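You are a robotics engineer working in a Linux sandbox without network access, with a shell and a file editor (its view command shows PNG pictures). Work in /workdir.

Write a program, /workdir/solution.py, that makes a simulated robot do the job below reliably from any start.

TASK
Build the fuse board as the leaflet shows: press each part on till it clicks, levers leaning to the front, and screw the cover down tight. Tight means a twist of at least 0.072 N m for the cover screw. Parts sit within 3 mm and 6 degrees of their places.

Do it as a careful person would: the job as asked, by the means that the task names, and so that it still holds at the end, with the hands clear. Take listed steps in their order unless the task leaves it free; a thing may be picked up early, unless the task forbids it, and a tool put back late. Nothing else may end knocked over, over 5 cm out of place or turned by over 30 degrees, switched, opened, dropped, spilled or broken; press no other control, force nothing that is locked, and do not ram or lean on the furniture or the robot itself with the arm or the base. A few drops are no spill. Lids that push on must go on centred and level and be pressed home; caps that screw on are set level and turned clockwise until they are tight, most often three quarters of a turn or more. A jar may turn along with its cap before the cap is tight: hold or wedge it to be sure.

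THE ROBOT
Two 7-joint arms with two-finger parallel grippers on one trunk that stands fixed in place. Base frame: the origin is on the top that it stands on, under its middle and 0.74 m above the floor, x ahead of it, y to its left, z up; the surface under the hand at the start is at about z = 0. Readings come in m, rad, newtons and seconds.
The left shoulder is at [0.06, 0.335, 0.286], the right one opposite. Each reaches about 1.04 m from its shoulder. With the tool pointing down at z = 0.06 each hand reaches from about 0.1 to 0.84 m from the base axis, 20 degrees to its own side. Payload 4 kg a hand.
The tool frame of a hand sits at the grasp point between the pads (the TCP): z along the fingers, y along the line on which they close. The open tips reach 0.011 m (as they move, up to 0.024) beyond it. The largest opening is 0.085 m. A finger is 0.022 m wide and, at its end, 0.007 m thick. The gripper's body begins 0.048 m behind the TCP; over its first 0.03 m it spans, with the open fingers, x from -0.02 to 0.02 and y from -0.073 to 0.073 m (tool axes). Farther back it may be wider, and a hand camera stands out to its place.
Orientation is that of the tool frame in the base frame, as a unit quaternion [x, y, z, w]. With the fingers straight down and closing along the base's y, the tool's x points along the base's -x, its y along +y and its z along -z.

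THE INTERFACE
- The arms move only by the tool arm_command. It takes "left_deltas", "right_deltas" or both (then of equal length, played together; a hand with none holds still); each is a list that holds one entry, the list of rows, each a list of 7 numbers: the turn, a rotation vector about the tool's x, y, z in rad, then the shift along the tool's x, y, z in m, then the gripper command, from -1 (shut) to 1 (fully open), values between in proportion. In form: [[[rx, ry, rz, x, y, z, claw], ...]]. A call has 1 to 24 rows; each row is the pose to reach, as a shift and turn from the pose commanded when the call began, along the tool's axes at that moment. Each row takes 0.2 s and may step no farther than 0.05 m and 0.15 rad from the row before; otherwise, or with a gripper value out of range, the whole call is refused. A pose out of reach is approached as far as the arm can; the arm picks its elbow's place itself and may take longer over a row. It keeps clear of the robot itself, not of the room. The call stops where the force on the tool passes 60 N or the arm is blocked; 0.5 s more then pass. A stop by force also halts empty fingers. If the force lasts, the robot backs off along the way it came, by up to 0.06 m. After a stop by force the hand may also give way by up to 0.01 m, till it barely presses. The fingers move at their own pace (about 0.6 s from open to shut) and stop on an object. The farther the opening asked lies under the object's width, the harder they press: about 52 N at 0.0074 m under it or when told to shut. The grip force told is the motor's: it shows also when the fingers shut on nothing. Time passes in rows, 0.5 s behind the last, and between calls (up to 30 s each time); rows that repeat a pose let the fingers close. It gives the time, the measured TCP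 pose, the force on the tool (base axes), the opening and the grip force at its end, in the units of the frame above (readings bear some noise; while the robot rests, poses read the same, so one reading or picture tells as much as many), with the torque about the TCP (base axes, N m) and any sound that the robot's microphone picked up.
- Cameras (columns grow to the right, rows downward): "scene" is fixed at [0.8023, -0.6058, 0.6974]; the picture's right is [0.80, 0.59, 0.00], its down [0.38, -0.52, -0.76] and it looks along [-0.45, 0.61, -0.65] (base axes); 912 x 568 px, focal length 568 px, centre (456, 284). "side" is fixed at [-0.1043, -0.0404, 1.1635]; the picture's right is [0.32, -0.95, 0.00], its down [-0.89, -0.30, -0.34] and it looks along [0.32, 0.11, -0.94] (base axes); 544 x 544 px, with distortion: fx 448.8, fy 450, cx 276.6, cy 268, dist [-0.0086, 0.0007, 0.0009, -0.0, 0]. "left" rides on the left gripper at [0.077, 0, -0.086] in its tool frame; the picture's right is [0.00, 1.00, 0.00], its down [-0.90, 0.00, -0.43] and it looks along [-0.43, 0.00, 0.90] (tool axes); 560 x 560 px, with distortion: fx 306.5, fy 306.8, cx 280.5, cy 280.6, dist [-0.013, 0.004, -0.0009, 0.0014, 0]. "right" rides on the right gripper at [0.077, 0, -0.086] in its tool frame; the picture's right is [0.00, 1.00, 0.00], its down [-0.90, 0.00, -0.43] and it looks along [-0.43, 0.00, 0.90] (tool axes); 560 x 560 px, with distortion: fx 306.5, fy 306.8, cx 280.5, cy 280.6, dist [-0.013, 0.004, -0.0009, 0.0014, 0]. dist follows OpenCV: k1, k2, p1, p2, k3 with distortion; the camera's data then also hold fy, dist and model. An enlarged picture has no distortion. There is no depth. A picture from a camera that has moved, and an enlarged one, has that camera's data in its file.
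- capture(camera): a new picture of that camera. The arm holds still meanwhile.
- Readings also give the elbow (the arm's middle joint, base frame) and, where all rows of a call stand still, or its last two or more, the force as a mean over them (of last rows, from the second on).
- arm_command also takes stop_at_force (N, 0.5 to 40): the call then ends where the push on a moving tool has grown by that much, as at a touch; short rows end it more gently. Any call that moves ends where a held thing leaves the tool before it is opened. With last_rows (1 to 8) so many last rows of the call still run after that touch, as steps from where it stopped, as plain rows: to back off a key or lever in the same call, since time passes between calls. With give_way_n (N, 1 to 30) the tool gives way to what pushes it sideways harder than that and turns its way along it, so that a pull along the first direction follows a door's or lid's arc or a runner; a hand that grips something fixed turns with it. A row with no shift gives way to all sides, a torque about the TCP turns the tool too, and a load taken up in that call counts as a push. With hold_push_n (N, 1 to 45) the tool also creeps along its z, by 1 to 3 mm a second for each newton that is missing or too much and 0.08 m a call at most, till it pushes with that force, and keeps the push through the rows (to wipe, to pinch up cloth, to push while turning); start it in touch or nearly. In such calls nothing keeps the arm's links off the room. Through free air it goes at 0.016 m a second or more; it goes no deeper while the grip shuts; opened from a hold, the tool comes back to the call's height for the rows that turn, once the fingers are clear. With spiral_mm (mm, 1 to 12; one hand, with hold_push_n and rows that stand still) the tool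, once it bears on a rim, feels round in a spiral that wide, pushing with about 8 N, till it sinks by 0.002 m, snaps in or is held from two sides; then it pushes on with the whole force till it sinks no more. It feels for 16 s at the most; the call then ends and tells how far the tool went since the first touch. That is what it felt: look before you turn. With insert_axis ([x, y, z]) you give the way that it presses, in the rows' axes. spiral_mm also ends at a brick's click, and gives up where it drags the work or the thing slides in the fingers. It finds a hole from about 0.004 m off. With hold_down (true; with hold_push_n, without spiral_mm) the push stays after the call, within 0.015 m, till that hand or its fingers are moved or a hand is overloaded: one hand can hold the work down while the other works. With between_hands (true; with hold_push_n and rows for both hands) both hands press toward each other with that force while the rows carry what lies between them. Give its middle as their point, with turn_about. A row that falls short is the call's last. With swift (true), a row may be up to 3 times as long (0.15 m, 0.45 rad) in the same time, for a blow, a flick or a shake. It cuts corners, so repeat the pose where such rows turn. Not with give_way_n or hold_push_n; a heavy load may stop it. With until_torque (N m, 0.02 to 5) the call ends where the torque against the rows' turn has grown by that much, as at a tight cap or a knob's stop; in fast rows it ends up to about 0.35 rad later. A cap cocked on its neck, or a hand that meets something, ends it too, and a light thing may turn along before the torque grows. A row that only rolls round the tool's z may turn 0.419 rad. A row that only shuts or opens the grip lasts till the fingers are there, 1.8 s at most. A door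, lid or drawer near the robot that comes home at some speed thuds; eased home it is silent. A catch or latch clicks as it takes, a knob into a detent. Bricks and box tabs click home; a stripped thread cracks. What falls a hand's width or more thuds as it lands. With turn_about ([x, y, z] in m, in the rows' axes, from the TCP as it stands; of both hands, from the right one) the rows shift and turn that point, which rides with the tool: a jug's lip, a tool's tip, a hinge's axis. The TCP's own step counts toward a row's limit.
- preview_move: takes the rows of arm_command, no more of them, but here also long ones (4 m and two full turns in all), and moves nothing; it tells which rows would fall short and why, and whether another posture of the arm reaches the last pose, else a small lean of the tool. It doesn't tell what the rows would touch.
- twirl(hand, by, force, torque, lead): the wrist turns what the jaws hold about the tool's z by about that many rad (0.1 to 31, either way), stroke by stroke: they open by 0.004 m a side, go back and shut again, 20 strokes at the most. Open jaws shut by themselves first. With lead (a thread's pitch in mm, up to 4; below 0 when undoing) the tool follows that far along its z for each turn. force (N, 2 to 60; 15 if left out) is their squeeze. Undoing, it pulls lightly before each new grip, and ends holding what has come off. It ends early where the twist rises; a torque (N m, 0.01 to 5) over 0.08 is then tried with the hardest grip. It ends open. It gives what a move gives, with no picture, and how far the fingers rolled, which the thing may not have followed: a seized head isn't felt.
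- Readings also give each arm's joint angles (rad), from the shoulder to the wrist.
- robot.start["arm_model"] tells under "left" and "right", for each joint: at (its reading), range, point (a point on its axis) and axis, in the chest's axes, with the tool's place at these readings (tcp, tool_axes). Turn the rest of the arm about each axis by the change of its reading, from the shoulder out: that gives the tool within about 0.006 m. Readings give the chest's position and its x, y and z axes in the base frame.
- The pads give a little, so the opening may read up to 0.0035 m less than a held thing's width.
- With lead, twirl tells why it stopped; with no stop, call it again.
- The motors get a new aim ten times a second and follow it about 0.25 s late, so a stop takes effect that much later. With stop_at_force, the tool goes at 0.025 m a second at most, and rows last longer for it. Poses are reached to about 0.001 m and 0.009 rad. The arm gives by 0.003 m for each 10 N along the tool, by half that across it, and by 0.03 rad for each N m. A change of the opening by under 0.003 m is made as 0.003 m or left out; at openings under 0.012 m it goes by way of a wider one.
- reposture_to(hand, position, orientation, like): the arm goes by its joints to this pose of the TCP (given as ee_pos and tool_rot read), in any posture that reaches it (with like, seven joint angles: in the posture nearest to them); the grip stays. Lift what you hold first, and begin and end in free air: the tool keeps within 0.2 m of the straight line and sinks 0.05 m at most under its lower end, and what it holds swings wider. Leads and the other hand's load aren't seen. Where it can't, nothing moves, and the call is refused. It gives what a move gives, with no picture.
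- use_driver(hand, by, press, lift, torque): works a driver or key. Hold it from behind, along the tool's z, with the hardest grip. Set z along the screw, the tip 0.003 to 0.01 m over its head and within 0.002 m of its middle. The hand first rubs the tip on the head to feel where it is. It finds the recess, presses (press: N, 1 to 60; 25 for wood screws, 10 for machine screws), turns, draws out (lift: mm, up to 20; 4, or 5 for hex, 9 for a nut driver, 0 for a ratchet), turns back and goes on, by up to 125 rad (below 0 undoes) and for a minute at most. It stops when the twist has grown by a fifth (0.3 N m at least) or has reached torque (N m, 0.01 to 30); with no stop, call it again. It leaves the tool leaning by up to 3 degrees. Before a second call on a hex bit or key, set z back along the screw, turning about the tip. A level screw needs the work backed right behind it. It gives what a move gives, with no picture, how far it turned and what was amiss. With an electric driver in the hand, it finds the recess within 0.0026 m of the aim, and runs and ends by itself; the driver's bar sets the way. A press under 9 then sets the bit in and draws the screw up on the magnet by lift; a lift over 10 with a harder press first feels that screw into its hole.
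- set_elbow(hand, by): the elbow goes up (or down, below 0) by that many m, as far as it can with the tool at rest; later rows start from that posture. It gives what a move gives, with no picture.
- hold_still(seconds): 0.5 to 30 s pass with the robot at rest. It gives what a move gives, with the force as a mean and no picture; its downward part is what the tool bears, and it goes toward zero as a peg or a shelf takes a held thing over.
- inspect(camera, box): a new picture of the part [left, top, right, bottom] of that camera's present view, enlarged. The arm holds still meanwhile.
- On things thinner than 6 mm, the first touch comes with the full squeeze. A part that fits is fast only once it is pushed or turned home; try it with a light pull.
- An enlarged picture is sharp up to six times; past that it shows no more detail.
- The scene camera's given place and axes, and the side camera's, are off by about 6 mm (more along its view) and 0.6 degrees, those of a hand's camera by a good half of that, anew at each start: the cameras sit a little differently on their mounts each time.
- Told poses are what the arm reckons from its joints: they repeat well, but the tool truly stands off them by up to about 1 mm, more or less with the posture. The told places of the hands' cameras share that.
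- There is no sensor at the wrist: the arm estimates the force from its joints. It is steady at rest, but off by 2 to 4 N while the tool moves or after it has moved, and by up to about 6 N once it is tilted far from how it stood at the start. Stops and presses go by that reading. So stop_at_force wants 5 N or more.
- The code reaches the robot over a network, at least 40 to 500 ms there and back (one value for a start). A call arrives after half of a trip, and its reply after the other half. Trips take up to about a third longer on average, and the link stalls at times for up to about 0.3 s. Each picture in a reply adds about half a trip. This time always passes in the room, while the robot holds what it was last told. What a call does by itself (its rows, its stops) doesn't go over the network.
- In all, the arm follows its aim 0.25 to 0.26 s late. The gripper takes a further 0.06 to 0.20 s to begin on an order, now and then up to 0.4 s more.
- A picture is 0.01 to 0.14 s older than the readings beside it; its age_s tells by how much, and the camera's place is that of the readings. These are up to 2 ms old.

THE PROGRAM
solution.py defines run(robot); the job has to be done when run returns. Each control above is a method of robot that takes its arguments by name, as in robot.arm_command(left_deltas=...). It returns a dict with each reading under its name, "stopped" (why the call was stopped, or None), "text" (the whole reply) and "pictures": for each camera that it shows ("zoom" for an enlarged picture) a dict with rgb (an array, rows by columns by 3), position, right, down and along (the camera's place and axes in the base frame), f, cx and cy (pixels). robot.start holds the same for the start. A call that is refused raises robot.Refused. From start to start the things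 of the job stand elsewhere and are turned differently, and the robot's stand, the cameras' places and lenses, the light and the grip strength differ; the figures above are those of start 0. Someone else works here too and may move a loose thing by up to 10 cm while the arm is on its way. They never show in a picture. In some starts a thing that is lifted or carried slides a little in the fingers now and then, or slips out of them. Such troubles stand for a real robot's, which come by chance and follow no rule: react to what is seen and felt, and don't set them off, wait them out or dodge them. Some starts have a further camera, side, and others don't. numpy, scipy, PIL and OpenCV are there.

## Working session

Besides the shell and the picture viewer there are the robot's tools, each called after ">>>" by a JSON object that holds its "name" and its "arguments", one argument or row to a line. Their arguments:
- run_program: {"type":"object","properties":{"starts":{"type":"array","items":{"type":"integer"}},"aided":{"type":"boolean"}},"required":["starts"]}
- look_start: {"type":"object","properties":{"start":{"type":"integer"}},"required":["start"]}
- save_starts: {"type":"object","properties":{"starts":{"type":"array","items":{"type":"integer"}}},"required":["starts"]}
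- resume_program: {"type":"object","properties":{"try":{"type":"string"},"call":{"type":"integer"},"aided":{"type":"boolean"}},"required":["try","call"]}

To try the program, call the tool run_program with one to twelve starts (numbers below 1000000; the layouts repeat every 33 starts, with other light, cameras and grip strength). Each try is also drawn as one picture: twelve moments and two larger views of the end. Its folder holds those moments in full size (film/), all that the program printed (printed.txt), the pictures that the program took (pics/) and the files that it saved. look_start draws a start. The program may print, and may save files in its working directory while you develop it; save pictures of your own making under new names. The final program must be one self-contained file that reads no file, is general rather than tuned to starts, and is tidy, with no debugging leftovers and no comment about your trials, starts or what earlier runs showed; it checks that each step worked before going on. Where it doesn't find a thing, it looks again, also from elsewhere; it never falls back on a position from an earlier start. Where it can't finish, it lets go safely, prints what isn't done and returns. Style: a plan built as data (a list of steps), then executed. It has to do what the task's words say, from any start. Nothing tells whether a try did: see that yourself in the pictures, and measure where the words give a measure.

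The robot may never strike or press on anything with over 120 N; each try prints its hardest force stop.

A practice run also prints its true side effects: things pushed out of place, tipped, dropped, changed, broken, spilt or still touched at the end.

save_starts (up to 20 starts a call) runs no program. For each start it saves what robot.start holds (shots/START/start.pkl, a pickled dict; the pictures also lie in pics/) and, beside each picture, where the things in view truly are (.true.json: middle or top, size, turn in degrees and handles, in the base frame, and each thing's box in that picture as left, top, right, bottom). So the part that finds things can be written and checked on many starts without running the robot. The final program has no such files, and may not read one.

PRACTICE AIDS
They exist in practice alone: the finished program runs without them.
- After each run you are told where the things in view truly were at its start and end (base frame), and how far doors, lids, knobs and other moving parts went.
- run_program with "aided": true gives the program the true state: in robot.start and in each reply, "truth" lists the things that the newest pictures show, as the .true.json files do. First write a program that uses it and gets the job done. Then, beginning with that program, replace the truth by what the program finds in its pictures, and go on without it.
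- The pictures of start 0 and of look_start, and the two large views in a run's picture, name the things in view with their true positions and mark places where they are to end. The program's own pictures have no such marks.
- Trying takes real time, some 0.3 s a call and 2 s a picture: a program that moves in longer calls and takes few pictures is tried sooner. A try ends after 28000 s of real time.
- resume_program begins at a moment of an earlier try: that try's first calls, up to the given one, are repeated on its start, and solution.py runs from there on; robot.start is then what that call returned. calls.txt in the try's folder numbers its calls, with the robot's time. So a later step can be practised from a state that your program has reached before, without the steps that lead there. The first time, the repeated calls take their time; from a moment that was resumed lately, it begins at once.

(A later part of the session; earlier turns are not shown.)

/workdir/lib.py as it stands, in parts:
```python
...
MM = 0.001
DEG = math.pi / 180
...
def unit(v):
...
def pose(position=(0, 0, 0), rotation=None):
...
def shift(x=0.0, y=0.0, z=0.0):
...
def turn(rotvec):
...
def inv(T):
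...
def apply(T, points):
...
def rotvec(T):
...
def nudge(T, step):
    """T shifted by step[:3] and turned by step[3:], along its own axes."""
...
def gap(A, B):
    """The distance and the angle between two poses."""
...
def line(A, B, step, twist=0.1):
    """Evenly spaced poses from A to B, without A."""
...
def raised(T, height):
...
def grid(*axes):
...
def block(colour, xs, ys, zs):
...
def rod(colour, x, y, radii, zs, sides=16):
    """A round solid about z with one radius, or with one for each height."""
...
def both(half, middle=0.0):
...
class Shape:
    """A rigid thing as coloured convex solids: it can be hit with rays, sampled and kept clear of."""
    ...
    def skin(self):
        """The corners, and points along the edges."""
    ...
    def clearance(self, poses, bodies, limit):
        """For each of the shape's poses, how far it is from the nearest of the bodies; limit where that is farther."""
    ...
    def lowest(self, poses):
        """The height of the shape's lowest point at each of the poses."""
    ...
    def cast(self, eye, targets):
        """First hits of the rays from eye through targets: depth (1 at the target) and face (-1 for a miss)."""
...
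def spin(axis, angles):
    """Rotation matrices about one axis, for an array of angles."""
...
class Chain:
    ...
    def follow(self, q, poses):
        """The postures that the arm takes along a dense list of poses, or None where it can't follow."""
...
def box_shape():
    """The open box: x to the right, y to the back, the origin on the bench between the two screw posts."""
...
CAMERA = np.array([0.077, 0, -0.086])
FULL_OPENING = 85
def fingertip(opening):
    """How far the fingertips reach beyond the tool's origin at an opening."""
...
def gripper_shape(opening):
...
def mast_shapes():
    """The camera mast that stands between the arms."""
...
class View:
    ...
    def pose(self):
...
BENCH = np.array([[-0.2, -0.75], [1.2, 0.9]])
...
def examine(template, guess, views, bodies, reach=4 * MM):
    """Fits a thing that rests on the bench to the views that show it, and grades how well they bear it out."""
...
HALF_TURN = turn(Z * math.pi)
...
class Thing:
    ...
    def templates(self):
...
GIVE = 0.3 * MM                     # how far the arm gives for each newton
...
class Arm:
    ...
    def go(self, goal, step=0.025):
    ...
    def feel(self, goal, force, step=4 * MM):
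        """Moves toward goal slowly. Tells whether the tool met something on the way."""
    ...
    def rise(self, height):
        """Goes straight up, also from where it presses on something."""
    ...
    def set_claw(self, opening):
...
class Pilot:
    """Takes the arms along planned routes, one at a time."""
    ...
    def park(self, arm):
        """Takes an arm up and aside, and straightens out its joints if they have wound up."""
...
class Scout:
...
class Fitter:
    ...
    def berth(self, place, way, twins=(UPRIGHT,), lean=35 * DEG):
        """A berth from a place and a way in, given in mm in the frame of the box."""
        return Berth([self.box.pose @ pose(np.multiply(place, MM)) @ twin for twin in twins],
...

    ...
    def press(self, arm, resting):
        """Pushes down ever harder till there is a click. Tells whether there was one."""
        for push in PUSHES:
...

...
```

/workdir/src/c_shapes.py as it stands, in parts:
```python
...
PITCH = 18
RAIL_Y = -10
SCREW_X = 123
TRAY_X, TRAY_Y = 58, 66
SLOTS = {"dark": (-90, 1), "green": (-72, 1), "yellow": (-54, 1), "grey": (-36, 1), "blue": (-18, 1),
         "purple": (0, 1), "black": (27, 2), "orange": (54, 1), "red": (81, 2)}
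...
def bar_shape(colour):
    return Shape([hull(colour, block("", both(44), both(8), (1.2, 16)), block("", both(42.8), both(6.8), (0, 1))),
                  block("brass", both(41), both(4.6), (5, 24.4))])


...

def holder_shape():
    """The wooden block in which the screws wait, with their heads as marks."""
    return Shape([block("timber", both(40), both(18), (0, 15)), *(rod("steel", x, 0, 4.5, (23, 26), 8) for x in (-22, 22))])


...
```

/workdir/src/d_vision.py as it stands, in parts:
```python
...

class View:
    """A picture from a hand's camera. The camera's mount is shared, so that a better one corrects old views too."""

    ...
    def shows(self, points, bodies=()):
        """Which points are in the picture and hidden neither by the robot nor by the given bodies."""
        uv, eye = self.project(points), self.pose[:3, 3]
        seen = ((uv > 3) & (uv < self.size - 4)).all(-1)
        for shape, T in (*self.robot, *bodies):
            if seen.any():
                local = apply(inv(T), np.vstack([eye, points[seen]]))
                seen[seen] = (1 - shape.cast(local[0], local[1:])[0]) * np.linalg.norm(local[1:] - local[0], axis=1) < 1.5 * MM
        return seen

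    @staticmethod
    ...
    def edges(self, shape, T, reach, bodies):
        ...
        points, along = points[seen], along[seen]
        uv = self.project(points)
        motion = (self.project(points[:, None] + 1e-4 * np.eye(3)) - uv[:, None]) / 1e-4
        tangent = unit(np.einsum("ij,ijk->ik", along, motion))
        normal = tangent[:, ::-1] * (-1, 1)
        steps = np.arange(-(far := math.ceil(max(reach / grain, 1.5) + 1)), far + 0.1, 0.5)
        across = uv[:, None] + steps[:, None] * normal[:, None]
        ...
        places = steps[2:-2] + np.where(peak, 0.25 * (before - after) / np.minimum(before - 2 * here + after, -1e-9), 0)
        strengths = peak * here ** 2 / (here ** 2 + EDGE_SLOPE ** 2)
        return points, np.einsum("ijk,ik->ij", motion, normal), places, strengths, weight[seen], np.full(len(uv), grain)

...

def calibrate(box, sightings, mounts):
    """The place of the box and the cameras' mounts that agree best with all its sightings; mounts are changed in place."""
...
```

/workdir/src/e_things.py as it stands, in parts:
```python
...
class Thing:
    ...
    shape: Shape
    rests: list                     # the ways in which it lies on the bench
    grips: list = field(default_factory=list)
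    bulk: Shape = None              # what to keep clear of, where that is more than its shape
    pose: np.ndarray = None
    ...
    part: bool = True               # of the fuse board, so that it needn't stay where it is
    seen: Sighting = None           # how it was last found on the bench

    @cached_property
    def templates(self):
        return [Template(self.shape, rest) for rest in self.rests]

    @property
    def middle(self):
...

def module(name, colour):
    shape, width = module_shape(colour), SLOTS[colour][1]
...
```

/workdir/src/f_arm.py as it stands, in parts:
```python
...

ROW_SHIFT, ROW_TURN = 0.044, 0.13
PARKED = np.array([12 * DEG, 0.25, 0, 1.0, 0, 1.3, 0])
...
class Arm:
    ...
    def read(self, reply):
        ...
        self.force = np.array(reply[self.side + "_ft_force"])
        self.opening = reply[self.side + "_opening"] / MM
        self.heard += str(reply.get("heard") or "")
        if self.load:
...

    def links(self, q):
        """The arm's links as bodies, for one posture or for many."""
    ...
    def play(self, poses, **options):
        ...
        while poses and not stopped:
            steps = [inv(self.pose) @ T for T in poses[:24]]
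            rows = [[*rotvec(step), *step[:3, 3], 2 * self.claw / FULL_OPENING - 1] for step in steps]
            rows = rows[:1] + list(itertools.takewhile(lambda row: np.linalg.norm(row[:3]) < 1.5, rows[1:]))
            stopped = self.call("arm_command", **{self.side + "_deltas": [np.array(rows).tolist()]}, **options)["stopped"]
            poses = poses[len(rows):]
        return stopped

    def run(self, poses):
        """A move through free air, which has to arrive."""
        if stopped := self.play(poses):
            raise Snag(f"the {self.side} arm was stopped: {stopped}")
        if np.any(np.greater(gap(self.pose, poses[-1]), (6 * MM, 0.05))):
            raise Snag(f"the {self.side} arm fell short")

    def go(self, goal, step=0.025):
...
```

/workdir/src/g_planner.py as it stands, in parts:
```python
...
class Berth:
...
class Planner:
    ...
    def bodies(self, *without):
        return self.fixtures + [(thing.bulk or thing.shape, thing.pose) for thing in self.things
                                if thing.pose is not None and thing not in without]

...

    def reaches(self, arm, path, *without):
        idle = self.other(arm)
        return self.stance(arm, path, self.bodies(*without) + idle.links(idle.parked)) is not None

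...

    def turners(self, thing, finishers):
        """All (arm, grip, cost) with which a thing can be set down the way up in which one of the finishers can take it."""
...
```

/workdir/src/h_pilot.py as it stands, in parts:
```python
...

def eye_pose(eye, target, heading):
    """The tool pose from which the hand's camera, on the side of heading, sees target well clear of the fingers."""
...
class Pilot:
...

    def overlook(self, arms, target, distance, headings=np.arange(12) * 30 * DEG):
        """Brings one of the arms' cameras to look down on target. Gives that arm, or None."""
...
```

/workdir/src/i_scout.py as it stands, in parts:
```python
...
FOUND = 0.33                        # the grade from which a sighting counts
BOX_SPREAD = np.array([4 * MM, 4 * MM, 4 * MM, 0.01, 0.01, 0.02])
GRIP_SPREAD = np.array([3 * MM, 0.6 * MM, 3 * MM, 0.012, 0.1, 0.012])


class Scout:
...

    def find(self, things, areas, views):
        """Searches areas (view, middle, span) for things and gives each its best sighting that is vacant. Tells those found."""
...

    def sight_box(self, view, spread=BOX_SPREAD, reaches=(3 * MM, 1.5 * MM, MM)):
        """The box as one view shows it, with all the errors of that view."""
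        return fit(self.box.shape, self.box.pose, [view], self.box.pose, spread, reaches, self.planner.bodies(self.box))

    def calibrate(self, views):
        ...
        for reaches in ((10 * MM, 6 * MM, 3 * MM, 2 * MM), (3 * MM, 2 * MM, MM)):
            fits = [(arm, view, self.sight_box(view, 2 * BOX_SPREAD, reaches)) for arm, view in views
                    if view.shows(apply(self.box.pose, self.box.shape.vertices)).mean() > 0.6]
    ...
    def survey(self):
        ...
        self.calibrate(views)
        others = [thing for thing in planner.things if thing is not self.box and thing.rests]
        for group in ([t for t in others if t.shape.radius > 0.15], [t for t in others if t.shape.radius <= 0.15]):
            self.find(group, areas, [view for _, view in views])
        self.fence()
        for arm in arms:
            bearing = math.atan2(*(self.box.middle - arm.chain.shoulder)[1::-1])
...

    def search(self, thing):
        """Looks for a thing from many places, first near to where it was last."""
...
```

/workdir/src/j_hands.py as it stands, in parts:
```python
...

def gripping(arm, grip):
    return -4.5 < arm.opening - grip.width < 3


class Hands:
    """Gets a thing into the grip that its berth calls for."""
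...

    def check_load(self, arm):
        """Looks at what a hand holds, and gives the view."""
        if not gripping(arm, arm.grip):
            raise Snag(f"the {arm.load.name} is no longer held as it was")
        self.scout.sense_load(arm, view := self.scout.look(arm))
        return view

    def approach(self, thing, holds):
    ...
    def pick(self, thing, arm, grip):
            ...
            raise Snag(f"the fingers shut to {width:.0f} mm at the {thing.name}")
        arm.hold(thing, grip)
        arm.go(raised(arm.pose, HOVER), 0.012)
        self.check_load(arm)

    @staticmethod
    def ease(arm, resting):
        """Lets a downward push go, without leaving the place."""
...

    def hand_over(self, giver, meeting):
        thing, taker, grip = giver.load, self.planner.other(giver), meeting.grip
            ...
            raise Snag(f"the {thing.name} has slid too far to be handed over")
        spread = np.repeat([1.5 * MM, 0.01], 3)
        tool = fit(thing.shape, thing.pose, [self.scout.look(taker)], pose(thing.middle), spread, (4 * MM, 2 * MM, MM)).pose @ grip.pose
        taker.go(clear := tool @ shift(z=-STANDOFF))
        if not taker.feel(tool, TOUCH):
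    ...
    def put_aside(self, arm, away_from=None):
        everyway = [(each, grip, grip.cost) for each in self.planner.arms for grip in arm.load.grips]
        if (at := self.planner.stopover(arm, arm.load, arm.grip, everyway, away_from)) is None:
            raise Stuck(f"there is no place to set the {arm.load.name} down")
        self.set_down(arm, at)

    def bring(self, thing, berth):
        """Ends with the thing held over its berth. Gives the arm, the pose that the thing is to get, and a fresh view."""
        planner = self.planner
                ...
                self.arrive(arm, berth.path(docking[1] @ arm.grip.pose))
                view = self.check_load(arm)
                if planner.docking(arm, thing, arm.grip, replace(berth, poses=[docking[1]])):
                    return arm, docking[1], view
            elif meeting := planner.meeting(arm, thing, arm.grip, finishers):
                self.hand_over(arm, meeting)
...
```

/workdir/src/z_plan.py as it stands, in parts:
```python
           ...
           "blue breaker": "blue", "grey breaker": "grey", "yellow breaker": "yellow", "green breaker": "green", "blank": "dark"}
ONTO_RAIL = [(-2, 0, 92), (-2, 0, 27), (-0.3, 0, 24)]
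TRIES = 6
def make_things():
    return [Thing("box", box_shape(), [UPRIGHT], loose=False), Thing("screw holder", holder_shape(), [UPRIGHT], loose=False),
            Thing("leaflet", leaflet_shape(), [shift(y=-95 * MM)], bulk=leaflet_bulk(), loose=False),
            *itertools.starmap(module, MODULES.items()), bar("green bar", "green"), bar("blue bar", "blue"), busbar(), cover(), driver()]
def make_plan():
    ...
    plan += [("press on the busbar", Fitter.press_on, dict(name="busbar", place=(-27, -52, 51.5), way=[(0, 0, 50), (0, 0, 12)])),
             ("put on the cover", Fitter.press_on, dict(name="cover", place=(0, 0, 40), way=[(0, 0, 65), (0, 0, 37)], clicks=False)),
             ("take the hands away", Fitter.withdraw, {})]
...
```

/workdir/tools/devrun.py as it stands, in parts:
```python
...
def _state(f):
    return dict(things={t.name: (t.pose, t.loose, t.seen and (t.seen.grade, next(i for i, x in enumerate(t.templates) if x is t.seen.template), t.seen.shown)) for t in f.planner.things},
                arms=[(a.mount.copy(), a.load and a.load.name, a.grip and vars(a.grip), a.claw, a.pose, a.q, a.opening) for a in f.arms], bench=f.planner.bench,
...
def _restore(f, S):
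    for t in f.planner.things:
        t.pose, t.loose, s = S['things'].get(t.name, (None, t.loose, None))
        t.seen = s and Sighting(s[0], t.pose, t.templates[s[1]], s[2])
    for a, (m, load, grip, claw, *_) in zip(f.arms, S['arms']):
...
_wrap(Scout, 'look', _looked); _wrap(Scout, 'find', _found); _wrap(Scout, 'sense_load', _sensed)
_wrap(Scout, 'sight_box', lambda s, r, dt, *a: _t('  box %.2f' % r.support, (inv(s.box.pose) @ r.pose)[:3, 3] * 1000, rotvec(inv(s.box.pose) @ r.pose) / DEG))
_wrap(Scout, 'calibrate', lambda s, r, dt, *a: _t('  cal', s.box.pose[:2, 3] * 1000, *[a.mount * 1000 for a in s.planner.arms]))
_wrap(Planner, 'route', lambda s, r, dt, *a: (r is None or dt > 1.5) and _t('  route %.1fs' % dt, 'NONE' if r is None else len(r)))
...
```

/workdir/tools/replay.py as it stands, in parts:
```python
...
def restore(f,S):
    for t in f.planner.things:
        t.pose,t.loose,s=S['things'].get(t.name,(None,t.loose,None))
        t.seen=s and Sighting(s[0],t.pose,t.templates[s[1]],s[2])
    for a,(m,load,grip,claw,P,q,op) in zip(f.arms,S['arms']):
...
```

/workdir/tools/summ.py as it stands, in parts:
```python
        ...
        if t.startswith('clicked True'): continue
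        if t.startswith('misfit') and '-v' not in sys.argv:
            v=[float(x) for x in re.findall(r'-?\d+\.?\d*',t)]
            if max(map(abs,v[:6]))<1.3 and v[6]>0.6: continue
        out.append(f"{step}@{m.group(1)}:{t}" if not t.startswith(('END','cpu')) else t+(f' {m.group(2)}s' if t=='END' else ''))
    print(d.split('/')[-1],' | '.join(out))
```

```bash
cd /workdir; cp -r src tmp/src_ctx4; python - <<'E'
import re
def sub(path, old, new):
    s=open(path).read(); assert s.count(old)==1,(path,old,s.count(old)); open(path,'w').write(s.replace(old,new))
sub('src/c_shapes.py','''                  block("brass", both(41), both(4.6), (5, 24.4))])''','''                  block("brass", both(41), both(4.6), (5, 24)), *(rod("steel", x, 0, 3.1, (20, 24.7), 8) for x in range(-35, 36, 10))])''')
sub('src/c_shapes.py','''def holder_shape():
    """The wooden block in which the screws wait, with their heads as marks."""
    return Shape([block("timber", both(40), both(18), (0, 15)), *(rod("steel", x, 0, 4.5, (23, 26), 8) for x in (-22, 22))])''',
'''def holder_shape(screws=()):
    """The wooden block in which the screws wait, with their heads as marks."""
    return Shape([block("timber", both(40), both(18), (0, 15)), *(rod("steel", x, 0, 4.5, (23, 26), 8) for x in screws)])''')
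sub('src/c_shapes.py','SCREW_X = 123\n','SCREW_X = 123\nHOLDER_X = 22\n')

s=open('src/e_things.py').read()
s=s.replace('''    rests: list                     # the ways in which it lies on the bench
    grips: list = field(default_factory=list)
''','''    rests: list                     # the ways in which it usually lies on the bench
    grips: list = field(default_factory=list)
    tumbles: list = ()              # the ways in which it may lie after a fall
''').replace('''    seen: Sighting = None           # how it was last found on the bench
''','''    seen: Sighting = None           # how it was last found on the bench
    nest: tuple = None              # the thing in which it stands, and its pose in that
''').replace('''for rest in self.rests]

    @property''','''for rest in (*self.rests, *self.tumbles)]

    def template_at(self, at):
        """The template for the way up that the thing has at a pose, or None."""
        return next((template for template in self.templates if at[2, :3] @ template.rest[2, :3] > 0.9), None)

    @property''')
s=s[:s.index('def module(name')]+'''def lying(shape, axis, degrees):
    """The pose of a shape that is tipped about an axis and lies on the bench, its middle over the origin."""
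    tipped = turn(axis * degrees * DEG) @ pose(-shape.middle)
    return raised(tipped, -shape.lowest(tipped))


def module(name, colour):
    shape, width = module_shape(colour), SLOTS[colour][1]
    nose = [grip for x in (0, -6, 6) for grip in grips((x, 0, 52.5), Y, -Z, range(0, 91, 15), 45, 15, abs(x) / 20)]
    sides = [grip for approach in spin(X, np.arange(8) * 45 * DEG) @ Z
             for grip in grips((0, 0, 36) + 5 * approach, X, approach, (0,), width * PITCH, 15, 1.5)]
    ends = [grip for y in (-35, 35) for k in (-1, 1) for grip in grips((k * (shape.high[0] / MM - 4), y, 25), Z, k * X, (0,), 50, 15, 2.5)]
    flat, endwise = ([lying(shape, axis, k * 90) for k in (-1, 1)] for axis in (Y, X))
    rests, tumbles = ([UPRIGHT, *flat], endwise) if width > 1 else ([UPRIGHT], flat + endwise)
    return Thing(name, shape, rests, nose + sides + ends, tumbles)


def bar(name, colour):
    shape = bar_shape(colour)
    brass = [grip for x in (0, -8, 8, -16, 16) for grip in grips((x, 0, 18.3), Y, -Z, (0, 15), 9, 20, abs(x) / 30)]
    side = [grip for x in (-28, 28) for k in (-1, 1) for grip in grips((x, -5.5 * k, 12.2), Z, -k * Y, (0, 20, 40), 25, 20)]
    base = [grip for x in (-26, 26) for grip in grips((x, 0, 11), Y, Z, (0, 20), 16, 18, 1)]
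    return Thing(name, shape, [lying(shape, X, 90)], brass + side + base, [UPRIGHT, lying(shape, X, 180)])


def busbar():
    shape = busbar_shape()
    top = [grip for x in (0, -18, 18) for grip in grips((x, -9.85, 11), Y, -Z, (0, 15, 30, 42, 53, 62), 10, 10, abs(x) / 20)]
    edge = [grip for x in (-36, 36) for grip in grips((x, -12.5, 9.5), Z, -Y, (0, 20), 19, 16, 1)]
    under = [grip for x in (-36, 36) for grip in grips((x, -9.85, 6.5), Y, Z, (0, 20), 10, 10, 1)]
    return Thing("busbar", shape, [UPRIGHT], top + edge + under, [lying(shape, X, 90), lying(shape, X, 180)])


def cover():
    return Thing("cover", cover_shape(), [UPRIGHT], grips((0, RAIL_Y, 39), Y, -Z, range(0, 61, 15), 56, 18))


def screw(name, holder, x):
    shape = screw_shape()
    head = [replace(grip, pose=spun @ grip.pose) for spun in ROUND[:12] for grip in grips((0, 0, 14), Y, -Z, (0, 15, 30, 45), 9, 13)]
    aslant = grips((-2, 0, 18), Y, -X, (35, 45, 55, 65), 9, 13, 1)
    return Thing(name, shape, [], head + aslant, [lying(shape, -Y, 83)], nest=(holder, shift(x * MM, 0, 6 * MM)))


def driver():
    across = [grip for z in (116, 124) for grip in grips((-8, 0, z), Y, -X, (0, 15, 30, 45), 26, 22, (z - 116) / 20)]
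    behind = [replace(grip, pose=spun @ grip.pose) for spun in ROUND[:12:3] for grip in grips((0, 0, 148), Y, -Z, (0,), 33, 22)]
    return Thing("screwdriver", driver_shape(), [shift(z=11.5 * MM) @ turn(-Y * 86 * DEG) @ shift(z=-102 * MM)], across + behind, part=False)
'''
open('src/e_things.py','w').write(s)

sub('src/f_arm.py','ROW_SHIFT, ROW_TURN = 0.044, 0.13','ROW_SHIFT, ROW_TURN = 0.042, 0.13\nCALL_SHIFT, CALL_TURN = 0.45, 1.5   # beyond these, the rows of one call get too inexact')
sub('src/f_arm.py','''        self.opening = reply[self.side + "_opening"] / MM
''','''        self.opening, self.squeeze = reply[self.side + "_opening"] / MM, reply[self.side + "_gripper_force"]
''')
sub('src/f_arm.py','''            steps = [inv(self.pose) @ T for T in poses[:24]]
''','''            poses[:1] = line(self.pose, poses[0], ROW_SHIFT + 3 * MM, ROW_TURN + 0.008)
            steps = [inv(self.pose) @ T for T in poses[:24]]
''')
sub('src/f_arm.py','''            rows = rows[:1] + list(itertools.takewhile(lambda row: np.linalg.norm(row[:3]) < 1.5, rows[1:]))
            stopped = self.call("arm_command", **{self.side + "_deltas": [np.array(rows).tolist()]}, **options)["stopped"]
            poses = poses[len(rows):]
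''','''            rows = list(itertools.takewhile(lambda row: math.hypot(*row[:3]) < CALL_TURN and math.hypot(*row[3:6]) < CALL_SHIFT, rows))
            stopped = self.call("arm_command", **{self.side + "_deltas": [np.array(rows).tolist()]}, **options)["stopped"]
            if not stopped and np.any(np.greater(gap(self.pose, poses[len(rows) - 1]), (0.02, 0.1))):
                stopped = "it fell short"
            poses = poses[len(rows):]
''')
sub('src/f_arm.py','''        if stopped := self.play(poses):
            raise Snag(f"the {self.side} arm was stopped: {stopped}")
        if np.any(np.greater(gap(self.pose, poses[-1]), (6 * MM, 0.05))):
            raise Snag(f"the {self.side} arm fell short")
''','''        for rows in (poses, poses[-1:]):
            if stopped := self.play(rows):
                raise Snag(f"the {self.side} arm was stopped: {stopped}")
            if np.all(np.less(gap(self.pose, poses[-1]), (4 * MM, 0.04))):
                return
        raise Snag(f"the {self.side} arm fell short")

    def trim(self, goal):
        """Works off what the joints' friction leaves of a move, unless something is in the way."""
        resting = self.force
        for _ in range(4):
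            if np.abs(self.pose - goal)[:2, 3].max() > 0.35 * MM and np.linalg.norm(self.force - resting) < 5:
                self.play([goal])
''')
E
```

```text
(no output)
```

```bash
cd /workdir; python - <<'E'
def sub(path, old, new):
    s=open(path).read(); assert s.count(old)==1,(path,old,s.count(old)); open(path,'w').write(s.replace(old,new))
sub('src/d_vision.py','''        uv, eye = self.project(points), self.pose[:3, 3]
        seen = ((uv > 3) & (uv < self.size - 4)).all(-1)
        for shape, T in (*self.robot, *bodies):
            if seen.any():
                local = apply(inv(T), np.vstack([eye, points[seen]]))
                seen[seen] = (1 - shape.cast(local[0], local[1:])[0]) * np.linalg.norm(local[1:] - local[0], axis=1) < 1.5 * MM
        return seen
''','''        uv = self.project(points)
        seen = ((uv > 3) & (uv < self.size - 4)).all(-1)
        seen[seen] = in_sight(self.pose[:3, 3], points[seen], (*self.robot, *bodies))
        return seen
''')
sub('src/d_vision.py','''class View:
''','''def in_sight(eye, points, bodies):
    """Which points none of the bodies hides from eye."""
    seen = np.ones(len(points), bool)
    for shape, T in bodies:
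        if seen.any():
            local = apply(inv(T), np.vstack([eye, points[seen]]))
            seen[seen] = (1 - shape.cast(local[0], local[1:])[0]) * np.linalg.norm(local[1:] - local[0], axis=1) < 1.5 * MM
    return seen


class View:
''')
sub('src/d_vision.py','''def calibrate(box''','''def best_fit(shape, guess, views, frame, spread, starts, bodies):
    """The best of several fits, each of which starts a step (shift and turn in frame) away from the guess."""
    fits = [fit(shape, nudge(frame, step) @ inv(frame) @ guess, views, nudge(frame, step), spread, (3 * MM, 1.5 * MM, MM), bodies) for step in starts]
    return max(fits, key=lambda seen: seen.support - np.dot(gap(guess @ pose(shape.middle), seen.pose @ pose(shape.middle)), (4, 0.1)))


def steps(x=(0,), y=(0,), z=(0,), pitch=(0,)):
    """All combinations of shifts in mm and of turns about y in degrees."""
    return grid(x, y, z, [0], pitch, [0]) * np.repeat([MM, DEG], 3)


def calibrate(box''')
s=open('src/d_vision.py').read()
a=s.index('        steps = np.arange(-(far'); b=s.index('        strengths = peak')
s=s[:a]+s[a:b].replace('steps','ticks')+s[b:]; open('src/d_vision.py','w').write(s)

sub('src/g_planner.py','''                                if thing.pose is not None and thing not in without]''','''                                if thing.pose is not None and thing not in without and not (thing.nest and thing.nest[0] in without)]''')

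s=open('src/h_pilot.py').read()
s=s[:s.index('    def overlook(')]+'''    def aim(self, arms, target, distance, sights, headings=ALL_ROUND, busy=()):
        """Brings one of the arms' cameras to see target along the best of the (direction, cost). Gives that arm, or None."""
        planner, bodies = self.planner, self.planner.bodies() + list(busy)
        tools = np.array([eye_pose(target - distance * sight, target, heading) for sight, _ in sights for heading in headings])
        roomy = planner.room(gripper_shape(FULL_OPENING), tools, bodies, 0.03) >= 0.03
        tools, costs = tools[roomy], np.repeat([cost for _, cost in sights], len(headings))[roomy]
        ranks = sorted((cost, i, k) for i, arm in enumerate(arms) for cost, k in planner.ranked(arm, tools, costs))
        reachable = ((arms[i], tools[k]) for _, i, k in ranks[:150] if planner.reaches(arms[i], tools[k:k + 1], busy=busy))
        return next((arm for arm, tool in itertools.islice(reachable, 3) if self.travel(arm, tool, alone=not busy)), None)

    def overlook(self, arms, target, distance, headings=ALL_ROUND):
        """The same, from above."""
        sights = [(-Z, 0.0)] + [(sight, tilt / 40) for tilt in (20, 40) for sight in sight_lines(tilt, 8)]
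        return self.aim(arms, target, distance, sights, headings)

    def watch(self, worker, at, marks):
        """Brings the idle arm's camera to see points on the worker's load at a pose, from where the worker's own can't judge them."""
        tool, target = at @ worker.grip.pose, marks.mean(0)
        along = worker.chain.follow(worker.q, line(worker.pose, tool, 0.02))
        down = [(gripper_shape(worker.grip.width + SLACK), tool), *worker.links(worker.q if along is None else along[-1])]
        own, bodies = unit(target - apply(tool, CAMERA)), self.planner.bodies(worker.load) + down
        sights = [(sight, 5 * (1 - in_sight(target - WATCH_DISTANCE * sight, marks, bodies).mean())
                   + 2 * (sight @ tool[:3, 0]) ** 2 + 2 * (sight @ own) ** 2) for tilt in (35, 50, 65) for sight in sight_lines(tilt, 16)]
        helper = self.planner.other(worker)
        helper.claw = FULL_OPENING
        return self.aim([helper], target, WATCH_DISTANCE, sights, busy=[*worker.bodies(), *down, (worker.load.shape, at)])
'''
s=s.replace('''def eye_pose(''','''ALL_ROUND = np.arange(12) * 30 * DEG
WATCH_DISTANCE = 0.28


def sight_lines(tilt, count):
    """Directions all round that are tilt degrees off the vertical."""
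    return spin(Z, np.arange(count) * 2 * math.pi / count) @ spin(Y, tilt * DEG) @ -Z


def eye_pose(''')
open('src/h_pilot.py','w').write(s)
sub('src/g_planner.py','''    def reaches(self, arm, path, *without):
        idle = self.other(arm)
        return self.stance(arm, path, self.bodies(*without) + idle.links(idle.parked)) is not None''','''    def reaches(self, arm, path, *without, busy=()):
        """Whether an arm can go along a short path, with the other one parked or where it is busy."""
        other = self.other(arm)
        return self.stance(arm, path, self.bodies(*without) + (busy or other.links(other.parked))) is not None''')

s=open('src/i_scout.py').read()
a=s.index('    def find('); b=s.index('    def sight_box')
s=s[:a]+'''    def note(self, thing, seen):
        thing.pose, thing.seen = seen.pose, seen
        for other in self.planner.things:
            if other.nest and other.nest[0] is thing:
                other.pose = seen.pose @ other.nest[1]

    def find(self, things, areas, views, fallen=True):
        """Searches areas (view, middle, span) for things and gives each its best sighting that is vacant. Tells those found."""
        sightings, bodies = [], self.planner.bodies(*things)
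        for view, middle, span in areas:
            plans = cache(partial(Plan, view, middle=middle, span=span, bodies=bodies))
            for thing in things:
                for template in thing.templates[:None if fallen else len(thing.rests)]:
                    known = [(thing.pose, TRUST)] if thing.pose is not None and thing.template_at(thing.pose) is template else []
                    for guess, trust in known + [(guess, 0) for guess in plans(template.cell).search(template, 3)]:
                        if self.vacant(thing, guess, *things) and not any(
                                other is thing and np.all(np.less(gap(guess, seen.pose), (2 * template.cell, 0.12))) for _, seen, other in sightings):
                            seen = examine(template, guess, views, bodies, 2 * template.cell)
                            sightings.append((seen.grade + trust, seen, thing))
        missing = list(things)
        for _, seen, thing in sorted(sightings, key=lambda entry: -entry[0]):
            if thing in missing and seen.grade > FOUND and self.vacant(thing, seen.pose, *missing):
                self.note(thing, seen)
                missing.remove(thing)
        return [thing for thing in things if thing not in missing]

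    def refine(self, thing, views):
        """Fits a thing that has been found more closely, and checks which way round it is."""
        bodies, middle = self.planner.bodies(thing), pose(thing.shape.middle)
        seen = examine(thing.seen.template, thing.pose, views, bodies, 3 * MM)
        if template := thing.template_at(turned := seen.pose @ middle @ HALF_TURN @ inv(middle)):
            if (other := examine(template, turned, views, bodies, 3 * MM)).grade > seen.grade + TRUST:
                seen = other
        if seen.grade > FOUND:
            self.note(thing, seen)
        return seen

'''+s[b:]
s=s.replace('''    def sight_box(self, view, spread=BOX_SPREAD, reaches=(3 * MM, 1.5 * MM, MM)):
        """The box as one view shows it, with all the errors of that view."""
        return fit(self.box.shape, self.box.pose, [view], self.box.pose, spread, reaches, self.planner.bodies(self.box))
''','''    def sight(self, thing, view, spread, reaches):
        """A fixed thing as one view shows it, with all the errors of that view."""
        return fit(thing.shape, thing.pose, [view], thing.pose, spread, reaches, self.planner.bodies(thing))
''').replace('self.sight_box(view, 2 * BOX_SPREAD, reaches)','self.sight(self.box, view, RAW_SPREAD, reaches)')
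s=s.replace('''BOX_SPREAD = np.array([4 * MM, 4 * MM, 4 * MM, 0.01, 0.01, 0.02])
GRIP_SPREAD = np.array([3 * MM, 0.6 * MM, 3 * MM, 0.012, 0.1, 0.012])
''','''TRUST = 0.06                        # by how much a new idea of a thing's pose has to beat the old one
RAW_SPREAD = np.array([8 * MM, 8 * MM, 8 * MM, 0.02, 0.02, 0.04])       # the errors of a view before calibration
VIEW_SPREAD = np.array([1.5 * MM, 1.5 * MM, MM, 0.004, 0.004, 0.006])   # and after it
GRIP_SPREAD = np.array([3 * MM, 0.8 * MM, 3 * MM, 0.012, 0.1, 0.012])
PLACE_SPREAD = np.array([2 * MM, 1.5 * MM, 2 * MM, 0.015, 0.03, 0.015])
''')
s=s.replace('''        others = [thing for thing in planner.things if thing is not self.box and thing.rests]
        for group in ([t for t in others if t.shape.radius > 0.15], [t for t in others if t.shape.radius <= 0.15]):
            self.find(group, areas, [view for _, view in views])
        self.fence()
''','''        leaflet, *others = sorted((thing for thing in planner.things if thing is not self.box and thing.rests), key=lambda thing: -thing.shape.radius)
        behind = apply(self.box.pose, (0, 0.32, 0.1))
        if arm := self.pilot.overlook(arms, behind, 0.52):
            take(arm, behind)
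        if not self.find([leaflet], [(view, behind, 0.18) for _, view in views[-4:]], [view for _, view in views]):
            self.search(leaflet, behind)
        for group in (others[:1], others[1:]):
            self.find(group, areas, [view for _, view in views], fallen=False)
        self.fence()
''')
a=s.index('    def search(')
s=s[:a]+'''    def search(self, thing, start=None):
        """Looks for a thing from many places, first near to start or to where it was last."""
        if start is None:
            start = np.median([each.middle for each in ([thing] if thing.pose is not None else self.planner.things) if each.pose is not None], axis=0)
        thing.pose = thing.nest = None
        places, bench = grid(*(np.arange(low, high, 0.2) for low, high in BENCH.T), [0.02]), self.planner.bench
        if bench is not None:
            places = places[(places[:, :2] @ bench[:, :2].T + bench[:, 2]).max(1) < 0.12]
        for place in [start * (1, 1, 0) + 0.02 * Z, *places[np.argsort(np.linalg.norm(places - start, axis=1))]]:
            if arm := self.pilot.overlook([arm for arm in self.planner.arms if not arm.load], place, 0.28 + 1.2 * thing.shape.radius):
                view = self.look(arm)
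                self.review(view, thing)
                if self.find([thing], [(view, place, 0.22)], [view]):
                    self.refine(thing, [view])
                    return
        raise Stuck(f"the {thing.name} can't be found")

    def review(self, view, *without):
        """Checks the loose things that a view shows, and follows those that have been moved."""
        for thing in self.planner.things:
            if thing.loose and thing.pose is not None and thing.seen and thing not in without and view.shows(thing.middle[None])[0]:
                here = examine(thing.seen.template, thing.pose, [view], self.planner.bodies(thing), 3 * MM)
                if here.shown > 0.7 and here.grade < 0.7 * FOUND:
                    before = thing.seen
                    if self.find([thing], [(view, thing.middle, 0.13)], [view]) and thing.seen.grade < 1.5 * FOUND:
                        self.note(thing, before)

    def respot(self, arm, thing):
        """Looks at a thing on the bench anew. Tells whether it is in the picture."""
        view = self.look(arm)
        self.review(view, thing)
        if not thing.nest:
            return bool(self.find([thing], [(view, thing.middle, 0.12)], [view])) and self.refine(thing, [view]).shown > 0.4
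        self.refine(thing.nest[0], [view])
        seen = fit(thing.shape, thing.pose, [self.look(arm, thing.middle, 0.04)], thing.pose, VIEW_SPREAD * (1, 1, 0, 0, 0, 0),
                   (2 * MM, MM, MM / 2), self.planner.bodies(thing))
        thing.pose = seen.pose
        return seen.support > 0.35

    def sense_load(self, arm, view):
        """Finds how a held thing sits between the pads. Tells how well the view bears that out."""
        thing, size = arm.load, min(1, arm.load.shape.radius / 0.04)
        settle = partial(best_fit, thing.shape, thing.pose, [view], arm.pads, GRIP_SPREAD, bodies=self.planner.bodies(thing))
        seen = settle(steps(x=(-5, 0, 5), z=(-5, 0, 5)) * size)
        if seen.support < 0.66:
            seen = settle(steps(x=np.arange(-14, 15, 7) * size, z=np.arange(-14, 15, 7) * size, pitch=np.arange(-24, 25, 12)))
        arm.hold(thing, replace(arm.grip, pose=inv(seen.pose) @ arm.pose))
        return seen.support

    def anchor(self, view, thing):
        """Shifts a view so that a fixed thing shows where it is known to be. Gives the shift; None if too little of it shows."""
        seen = self.sight(thing, view, VIEW_SPREAD, (4 * MM, 2 * MM, MM, MM / 2))
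        if seen.support < 0.4 or np.linalg.det(seen.doubt) > np.prod(VIEW_SPREAD ** 2) / 500:
            return None
        view.told = (error := thing.pose @ inv(seen.pose)) @ view.told
        return error

    def gauge(self, thing, views, anchor, holder=None):
        """Fits a thing, held or in place, as views show it against a fixed one. The first view is the holder's, if there is one."""
        errors = [self.anchor(view, anchor) for view in views]
        own = errors[0] if holder and errors[0] is not None else np.eye(4)
        frame = own @ holder.pads if holder else thing.pose @ pose(thing.shape.middle)
        seen = best_fit(thing.shape, own @ thing.pose, [view for view, error in zip(views, errors) if error is not None], frame,
                        PLACE_SPREAD, [*steps(x=(0, -3, 3)), *steps(z=(-3, 3))], self.planner.bodies(thing))
        if own is errors[0]:
            holder.hold(thing, replace(holder.grip, pose=inv(seen.pose) @ own @ holder.pose))
        return seen
'''
open('src/i_scout.py','w').write(s)
sub('src/f_arm.py','''    def links(self, q):''','''    @property
    def pads(self):
        """The tool's frame, moved to where the pads hold."""
        return self.pose @ shift(z=(fingertip(self.grip.width) - 8) * MM)

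    def grips(self, grip):
        """Whether the fingers press on something that is as wide as a grip."""
        return self.squeeze > 8 and -4.5 < self.opening - grip.width < 3

    def links(self, q):''')
s=open('src/j_hands.py').read()
s=s.replace('''def gripping(arm, grip):
    return -4.5 < arm.opening - grip.width < 3


''','')
import re
s=re.sub(r'gripping\((\w+), ',r'\1.grips(',s)
open('src/j_hands.py','w').write(s)
E
grep -n "grips(" src/j_hands.py
```

```text
24:        if not arm.grips(arm.grip):
54:        if not arm.grips(grip):
112:        if taker.claw or not taker.grips(grip):
169:            if (thing := arm.load) and not arm.grips(arm.grip):
```

```bash
cd /workdir; python - <<'E'
def sub(path, old, new):
    s=open(path).read(); assert s.count(old)==1,(path,old,s.count(old)); open(path,'w').write(s.replace(old,new))
J='src/j_hands.py'
sub(J,'''    def check_load(self, arm):
        """Looks at what a hand holds, and gives the view."""
        if not arm.grips(arm.grip):
            raise Snag(f"the {arm.load.name} is no longer held as it was")
        self.scout.sense_load(arm, view := self.scout.look(arm))
        return view
''','''    def see_load(self, arm):
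        """Looks at what a hand holds. Gives the view, and whether the thing could be made out in it."""
        thing = arm.load
        if not arm.grips(arm.grip):
            raise Snag(f"the {thing.name} is no longer held as it was")
        view = self.scout.look(arm, *(thing.middle, 0.045) if thing.shape.radius < 0.02 else ())
        return view, self.scout.sense_load(arm, view) > 0.38

    def check_load(self, arm):
        """The same in free air, where a thing that can't be made out is laid down to be taken anew. Gives the view."""
        thing, (view, clear) = arm.load, self.see_load(arm)
        if not clear:
            arm.play([arm.pose] * 2)
            if arm.grips(arm.grip):
                self.lay_down(arm)
                self.scout.search(thing)
            raise Snag(f"the {thing.name} can't be made out in the hand")
        return view
''')
sub(J,'''        arm.hold(thing, grip)
        arm.go(raised(arm.pose, HOVER), 0.012)
''','''        thing.nest, thing.taken_from = None, thing.pose
        arm.hold(thing, grip)
        arm.go(raised(arm.pose, HOVER), 0.012)
''')
sub('src/e_things.py','''    nest: tuple''','''    taken_from: np.ndarray = None   # where it lay when it was last picked up
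    nest: tuple''')
sub(J,'''    def hand_over(self''','''    def lay_down(self, arm):
        """Lowers what a hand holds, however it sits there, till it touches a free part of the bench, and lets go."""
        thing = arm.load
        for tool in itertools.islice(self.planner.clearings(arm), 5):
            if self.pilot.travel(arm, top := raised(tool, thing.shape.radius + HOVER), through([top, tool])):
                resting = arm.force[2]
                arm.feel(tool, 6)
                self.ease(arm, resting)
                return self.let_go(arm, FULL_OPENING, thing.pose)
        raise Stuck(f"there is no place to set the {thing.name} down")

    def hand_over(self''')
sub(J,'''        spread = np.repeat([1.5 * MM, 0.01], 3)
        tool = fit(thing.shape, thing.pose, [self.scout.look(taker)], pose(thing.middle), spread, (4 * MM, 2 * MM, MM)).pose @ grip.pose
''','''        frame, starts = pose(thing.middle, taker.pose[:3, :3]), steps(x=(-3.5, 0, 3.5), y=(-3, 0, 3))
        tool = best_fit(thing.shape, thing.pose, [self.scout.look(taker)], frame, np.repeat([1.5 * MM, 0.01], 3), starts, ()).pose @ grip.pose
''')
sub(J,'''        if (at := self.planner.stopover(arm, arm.load, arm.grip, everyway, away_from)) is None:
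            raise Stuck(f"there is no place to set the {arm.load.name} down")
        self.set_down(arm, at)
''','''        if (at := self.planner.stopover(arm, thing := arm.load, arm.grip, everyway, away_from)) is not None:
            return self.set_down(arm, at)
        self.lay_down(arm)
        self.scout.search(thing)
''')
sub(J,'''Gives the arm, the pose that the thing is to get, and a fresh view."""''','''Gives the arm, and the pose that the thing is to get."""''')
sub(J,'''                view = self.check_load(arm)
                if planner.docking(arm, thing, arm.grip, replace(berth, poses=[docking[1]])):
                    return arm, docking[1], view
''','''                self.check_load(arm)
                if planner.docking(arm, thing, arm.grip, replace(berth, poses=[docking[1]])):
                    return arm, docking[1]
''')
sub(J,'''            if (thing := arm.load) and not arm.grips(arm.grip):
                arm.hold(None, None)
                arm.set_claw(FULL_OPENING)
                self.scout.search(thing)
''','''            if (thing := arm.load) and not arm.grips(arm.grip):
                if arm.opening > 3:
                    self.lay_down(arm)
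                arm.hold(None, None)
                arm.set_claw(FULL_OPENING)
                self.scout.search(thing)
''')
sub('src/g_planner.py','''    def turners(self''','''    def clearings(self, arm):
        """Upright poses of the tool, its tips just above the bench, with room all round for what it holds; the nearest first."""
        thing, hand, bodies = arm.load, gripper_shape(FULL_OPENING), self.bodies(arm.load)
        tools = raised(self.spots(thing, UPRIGHT) @ turn(X * math.pi), (fingertip(min(arm.opening, FULL_OPENING)) + 3) * MM)
        for _, k in self.ranked(arm, tools, 3 * np.linalg.norm(tools[:, :2, 3] - arm.pose[:2, 3], axis=1)):
            load = tools[k] @ inv(arm.grip.pose)
            load = raised(load, -thing.shape.lowest(load))
            if min(hand.clearance(tools[k:k + 1], bodies, 0.02)[0] - 0.02, thing.shape.clearance(load[None], bodies, 0.04)[0] - 0.04) >= 0:
                yield tools[k]

    def turners(self''')
E
cat > src/k_fitter.py <<'E'


# ---------------------------------------------------------------- the steps of the job

PUSHES = (24, 36, 48)               # newtons, tried in turn till a part clicks
TWIST = 0.16                        # N m to which the screws are done up
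SEATED = 2.4 * MM, 4 * DEG          # how far from its place a part may be seen to sit


class Landing:
    """Guides a thing to its berth under the eyes of both hands, measuring it against a fixed anchor."""

    def __init__(self, hands, thing, berth, anchor, span=0.11):
        self.hands, self.scout, self.thing, self.berth, self.anchor, self.span = hands, hands.scout, thing, berth, anchor, span
        self.arm, self.target = hands.bring(thing, berth)
        marks = thing.shape.skin[thing.shape.skin[:, 2] < 0.051]
        self.focus = marks.mean(0)
        self.helper = hands.pilot.watch(self.arm, self.target, apply(self.target, marks[::len(marks) // 40]))
        self.tool, self.top, self.resting = self.target @ self.arm.grip.pose, self.arm.pose[2, 3], self.arm.force[2]

    @property
    def height(self):
        """Of the thing above its place."""
        return self.arm.pose[2, 3] - self.tool[2, 3]

    def back_out(self, reason):
        self.arm.rise(max(self.top - self.arm.pose[2, 3], 0))
        raise Snag(f"the {self.thing.name} {reason}")

    def views(self, *arms):
        here, there = apply(self.thing.pose, self.focus), apply(self.target, self.focus)
        return [self.scout.look(arm, (here + there) / 2, self.span + np.linalg.norm(here - there) / 2) for arm in arms if arm]

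    def locate(self):
        """Finds where the held thing is, and so where the tool has to go. Gives the thing's pose."""
        if not self.arm.grips(self.arm.grip):
            self.back_out("is no longer held as it was")
        seen = self.scout.gauge(self.thing, [self.hands.see_load(self.arm)[0], *self.views(self.helper)], self.anchor, self.arm)
        self.tool = self.target @ inv(seen.pose) @ self.arm.pose
        return seen.pose

    def descend(self):
        """Takes the thing along its way, and holds it exactly at the last point of that."""
        arm, way = self.arm, self.berth.way
        self.locate()
        if not self.hands.planner.docking(arm, self.thing, arm.grip, replace(self.berth, poses=[self.target])):
            self.back_out("has slid in the fingers")
        arm.go(pose(way[0]) @ self.tool)
        arm.trim(pose(way[0]) @ self.tool)
        self.resting, arm.heard = arm.force[2], ""
        for offset in way[1:]:
            if arm.feel(pose(offset) @ self.tool, TOUCH):
                self.back_out(f"met something {self.height / MM:.0f} mm above its place")
        for _ in range(3):
            self.locate()
            goal = pose(way[-1]) @ self.tool
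            distance, angle = gap(arm.pose, goal)
            if distance > 7 * MM or angle > 5 * DEG:
                self.back_out("has slid in the fingers")
            if np.abs(goal - arm.pose)[:2, 3].max() < 0.45 * MM and angle < 0.8 * DEG:
                break
            arm.play([goal])
            arm.trim(goal)

    def touch(self, depth=2 * MM, force=7):
        """Goes straight down till it touches, but no more than depth below the place."""
        self.arm.feel(raised(self.arm.pose, -self.height - depth), force, 2.5 * MM)

    def press(self):
        """Pushes down ever harder till there is a click. Tells whether there was one."""
        arm = self.arm
        for push in PUSHES:
            if "snap" not in arm.heard and (missing := push - arm.force[2] + self.resting) > 5:
                arm.feel(raised(arm.pose, -2 * missing * GIVE - 2 * MM), min(missing, 40), 1.5 * MM)
        self.hands.ease(arm, self.resting)
        return "snap" in arm.heard

    def release(self):
        """Lets go, and gives the thing's pose as it is then seen."""
        self.hands.ease(self.arm, self.resting)
        self.hands.let_go(self.arm, self.arm.grip.width + SLACK, self.target)
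        self.thing.loose, self.thing.seen = False, None
        return self.scout.gauge(self.thing, self.views(self.arm, self.helper), self.anchor)


class Fitter:
    def __init__(self, robot, things):
        self.things = {thing.name: thing for thing in things}
        self.arms, self.box = [Arm(robot, "left"), Arm(robot, "right")], self.things["box"]
        self.planner = Planner(self.arms, self.box, things, [(shape, np.eye(4)) for shape in mast_shapes()])
        self.pilot = Pilot(self.planner)
        self.scout = Scout(self.planner, self.pilot)
        self.hands = Hands(self.planner, self.pilot, self.scout)

    def berth(self, place, way, twins=(UPRIGHT,), lean=35 * DEG):
        """A berth from a place and a way in, given in mm in the frame of the box."""
        return Berth([self.box.pose @ pose(np.multiply(place, MM)) @ twin for twin in twins],
                     np.multiply(way, MM) @ self.box.pose[:3, :3].T, lean)

    def survey(self):
        self.scout.survey()

    def press_on(self, name, place, way, twins=(UPRIGHT,)):
        landing = Landing(self.hands, self.things[name], self.berth(place, way, twins), self.box)
        landing.descend()
        landing.touch()
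        if landing.height > 8.5 * MM:
            landing.back_out(f"met something {landing.height / MM:.0f} mm above its place")
        if not landing.press():
            landing.back_out("didn't click")
        landing.release()

    def put_on_cover(self, name, place, way):
        landing = Landing(self.hands, self.things[name], self.berth(place, way), self.box, span=0.19)
        landing.descend()
        landing.touch()
        landing.release()

    def withdraw(self):
        for arm in self.arms:
            self.pilot.park(arm)
E
python - <<'E'
def sub(path, old, new):
    s=open(path).read(); assert s.count(old)==1,(path,old,s.count(old)); open(path,'w').write(s.replace(old,new))
Z='/workdir/src/z_plan.py'
sub(Z,'ONTO_RAIL = [(-2, 0, 92), (-2, 0, 27), (-0.3, 0, 24)]','ONTO_RAIL = [(-2.5, 0, 92), (-2.5, 0, 28), (-0.2, 0, 25), (0, 0, 11)]')
sub(Z,'''    return [Thing("box", box_shape(), [UPRIGHT], loose=False), Thing("screw holder", holder_shape(), [UPRIGHT], loose=False),
''','''    holder = Thing("screw holder", holder_shape((-HOLDER_X, HOLDER_X)), [UPRIGHT], bulk=holder_shape(), loose=False)
    return [Thing("box", box_shape(), [UPRIGHT], loose=False), holder, screw("left screw", holder, -HOLDER_X), screw("right screw", holder, HOLDER_X),
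''')
sub(Z,'''             ("put on the cover", Fitter.press_on, dict(name="cover", place=(0, 0, 40), way=[(0, 0, 65), (0, 0, 37)], clicks=False)),''','''             ("put on the cover", Fitter.put_on_cover, dict(name="cover", place=(0, 0, 40), way=[(0, 0, 62), (0, 0, 4)])),''')
D='/workdir/tools/devrun.py'
sub(D,'''_wrap(Scout, 'sight_box', lambda s, r, dt, *a: _t('  box %.2f' % r.support, (inv(s.box.pose) @ r.pose)[:3, 3] * 1000, rotvec(inv(s.box.pose) @ r.pose) / DEG))
''','''_wrap(Scout, 'anchor', lambda s, r, dt, v, t: _ST.setdefault('anch', []).append('None' if r is None else str((apply(r, t.middle) - t.middle) @ t.pose[:3, :3] * 1000)))
_oldinit = Landing.__init__
def _init(self, *a, **k): _ST['L'] = self; _oldinit(self, *a, **k); _t('  helper', self.helper and (self.helper.side, (self.helper.pose[:3, 2] @ self.target[:3, :3]).round(1)))
Landing.__init__ = _init
def _gauged(s, r, dt, thing, views, anchor, holder=None):
    T = _ST['L'].target if 'L' in _ST else thing.pose; B = s.box.pose[:3, :3]; tr = _ST['truth'].get(_TN.get(thing.name, thing.name))
    _t('  gauge' if holder else '## seat', '%.2f' % r.support, (r.pose - T)[:3, 3] @ B * 1000, rotvec(r.pose @ inv(T)) @ B / DEG, 'anch', *_ST.pop('anch', []),
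       *(['true', (tr['centre'] - apply(T, thing.shape.middle)) @ B * 1000] if tr else []))
_TN = {'green bar': 'green terminal bar', 'blue bar': 'blue terminal bar', 'isolator': 'main isolator', 'blank': 'blank module', 'cover': 'fuse board cover', 'screwdriver': 'green screwdriver'}
_wrap(Scout, 'gauge', _gauged)
''')
sub(D,"t.seen.shown)) for t in f.planner.things},","t.seen.shown), t.nest is not None, t.taken_from) for t in f.planner.things},")
sub(D,"        t.pose, t.loose, s = S['things'].get(t.name, (None, t.loose, None))\n","        t.pose, t.loose, s, nest, t.taken_from = S['things'][t.name]; t.nest = t.nest if nest else None\n")
sub('/workdir/tools/replay.py',"        t.pose,t.loose,s=S['things'].get(t.name,(None,t.loose,None))\n","        t.pose,t.loose,s,*m=S['things'].get(t.name,(None,t.loose,None))\n        if m: t.nest=(f.things['screw holder'],shift(-.022 if 'left' in t.name else .022,0,.006)) if m[0] else None\n")
sub('/workdir/tools/summ.py',"""        if t.startswith('misfit') and '-v' not in sys.argv:
            v=[float(x) for x in re.findall(r'-?\\d+\\.?\\d*',t)]
            if max(map(abs,v[:6]))<1.3 and v[6]>0.6: continue
""","""        if t.startswith('seat'):
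            v=[float(x) for x in re.findall(r'-?\\d+\\.?\\d*',t)]
            if '-v' not in sys.argv and max(map(abs,v[1:7]))<0.9 and v[0]>0.55: continue
            t=re.sub(r' +',' ',re.sub('anch.*?(true|$)',' T',t))
""")
E
cd /workdir; cat > tmp/a7.py <<'E'
import sys; sys.path.insert(0,'/workdir/tools')
from replay import *
for run in ('022_start14','022_start0'):
    f=state(run,1); t=f.things['green bar']
    for a in f.arms: a.q=a.parked; a.pose=a.chain.tool(a.q)
    b=f.berth((-58,66,30.5),[(0,0,60),(0,0,10)],[UPRIGHT,HALF_TURN]); fin=f.planner.finishers(t,b)
    print(run,len(fin),xyz(f.things['leaflet'].pose),[xyz(T) for s,T in f.planner.fixtures[2:3]],[(s.low*1000,s.high*1000) for s,T in f.planner.fixtures[2:]])
    print([(x.name,xyz(x.pose).round()) for x in f.planner.things if x.pose is not None and x.name in('cover','screwdriver','busbar','screw holder')])
E
python tmp/a7.py
```

```text
022_start14 0 [532.21 184.67   0.   -90.09] [array([317.46, 185.14,   0.  , -89.91])] [(array([-1500.  ,   412.14,     0.  ]), array([1500.  ,  612.14,  410.  ])), (array([ -919.89, -1500.  ,     0.  ]), array([-619.89, 1500.  , 1500.  ]))]
[('screw holder', array([226., 420.,   0.,  90.])), ('busbar', array([130., 547.,   0.,  83.])), ('cover', array([453., 534.,   0.,   9.])), ('screwdriver', array([496.,  54.,   4., -85.]))]
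022_start0 60 [539.23 298.1    0.   -97.16] [array([316.47, 184.59,   0.  , -90.26])] [(array([-1500.  ,   444.62,     0.  ]), array([1500.  ,  644.62,  410.  ])), (array([ -919.63, -1500.  ,     0.  ]), array([-619.63, 1500.  , 1500.  ]))]
[('screw holder', array([226., 422.,   0.,  90.])), ('busbar', array([ 158.,  600.,    0., -113.])), ('cover', array([385., 506.,   0.,  88.])), ('screwdriver', array([476.,  96.,   4., -91.]))]
```

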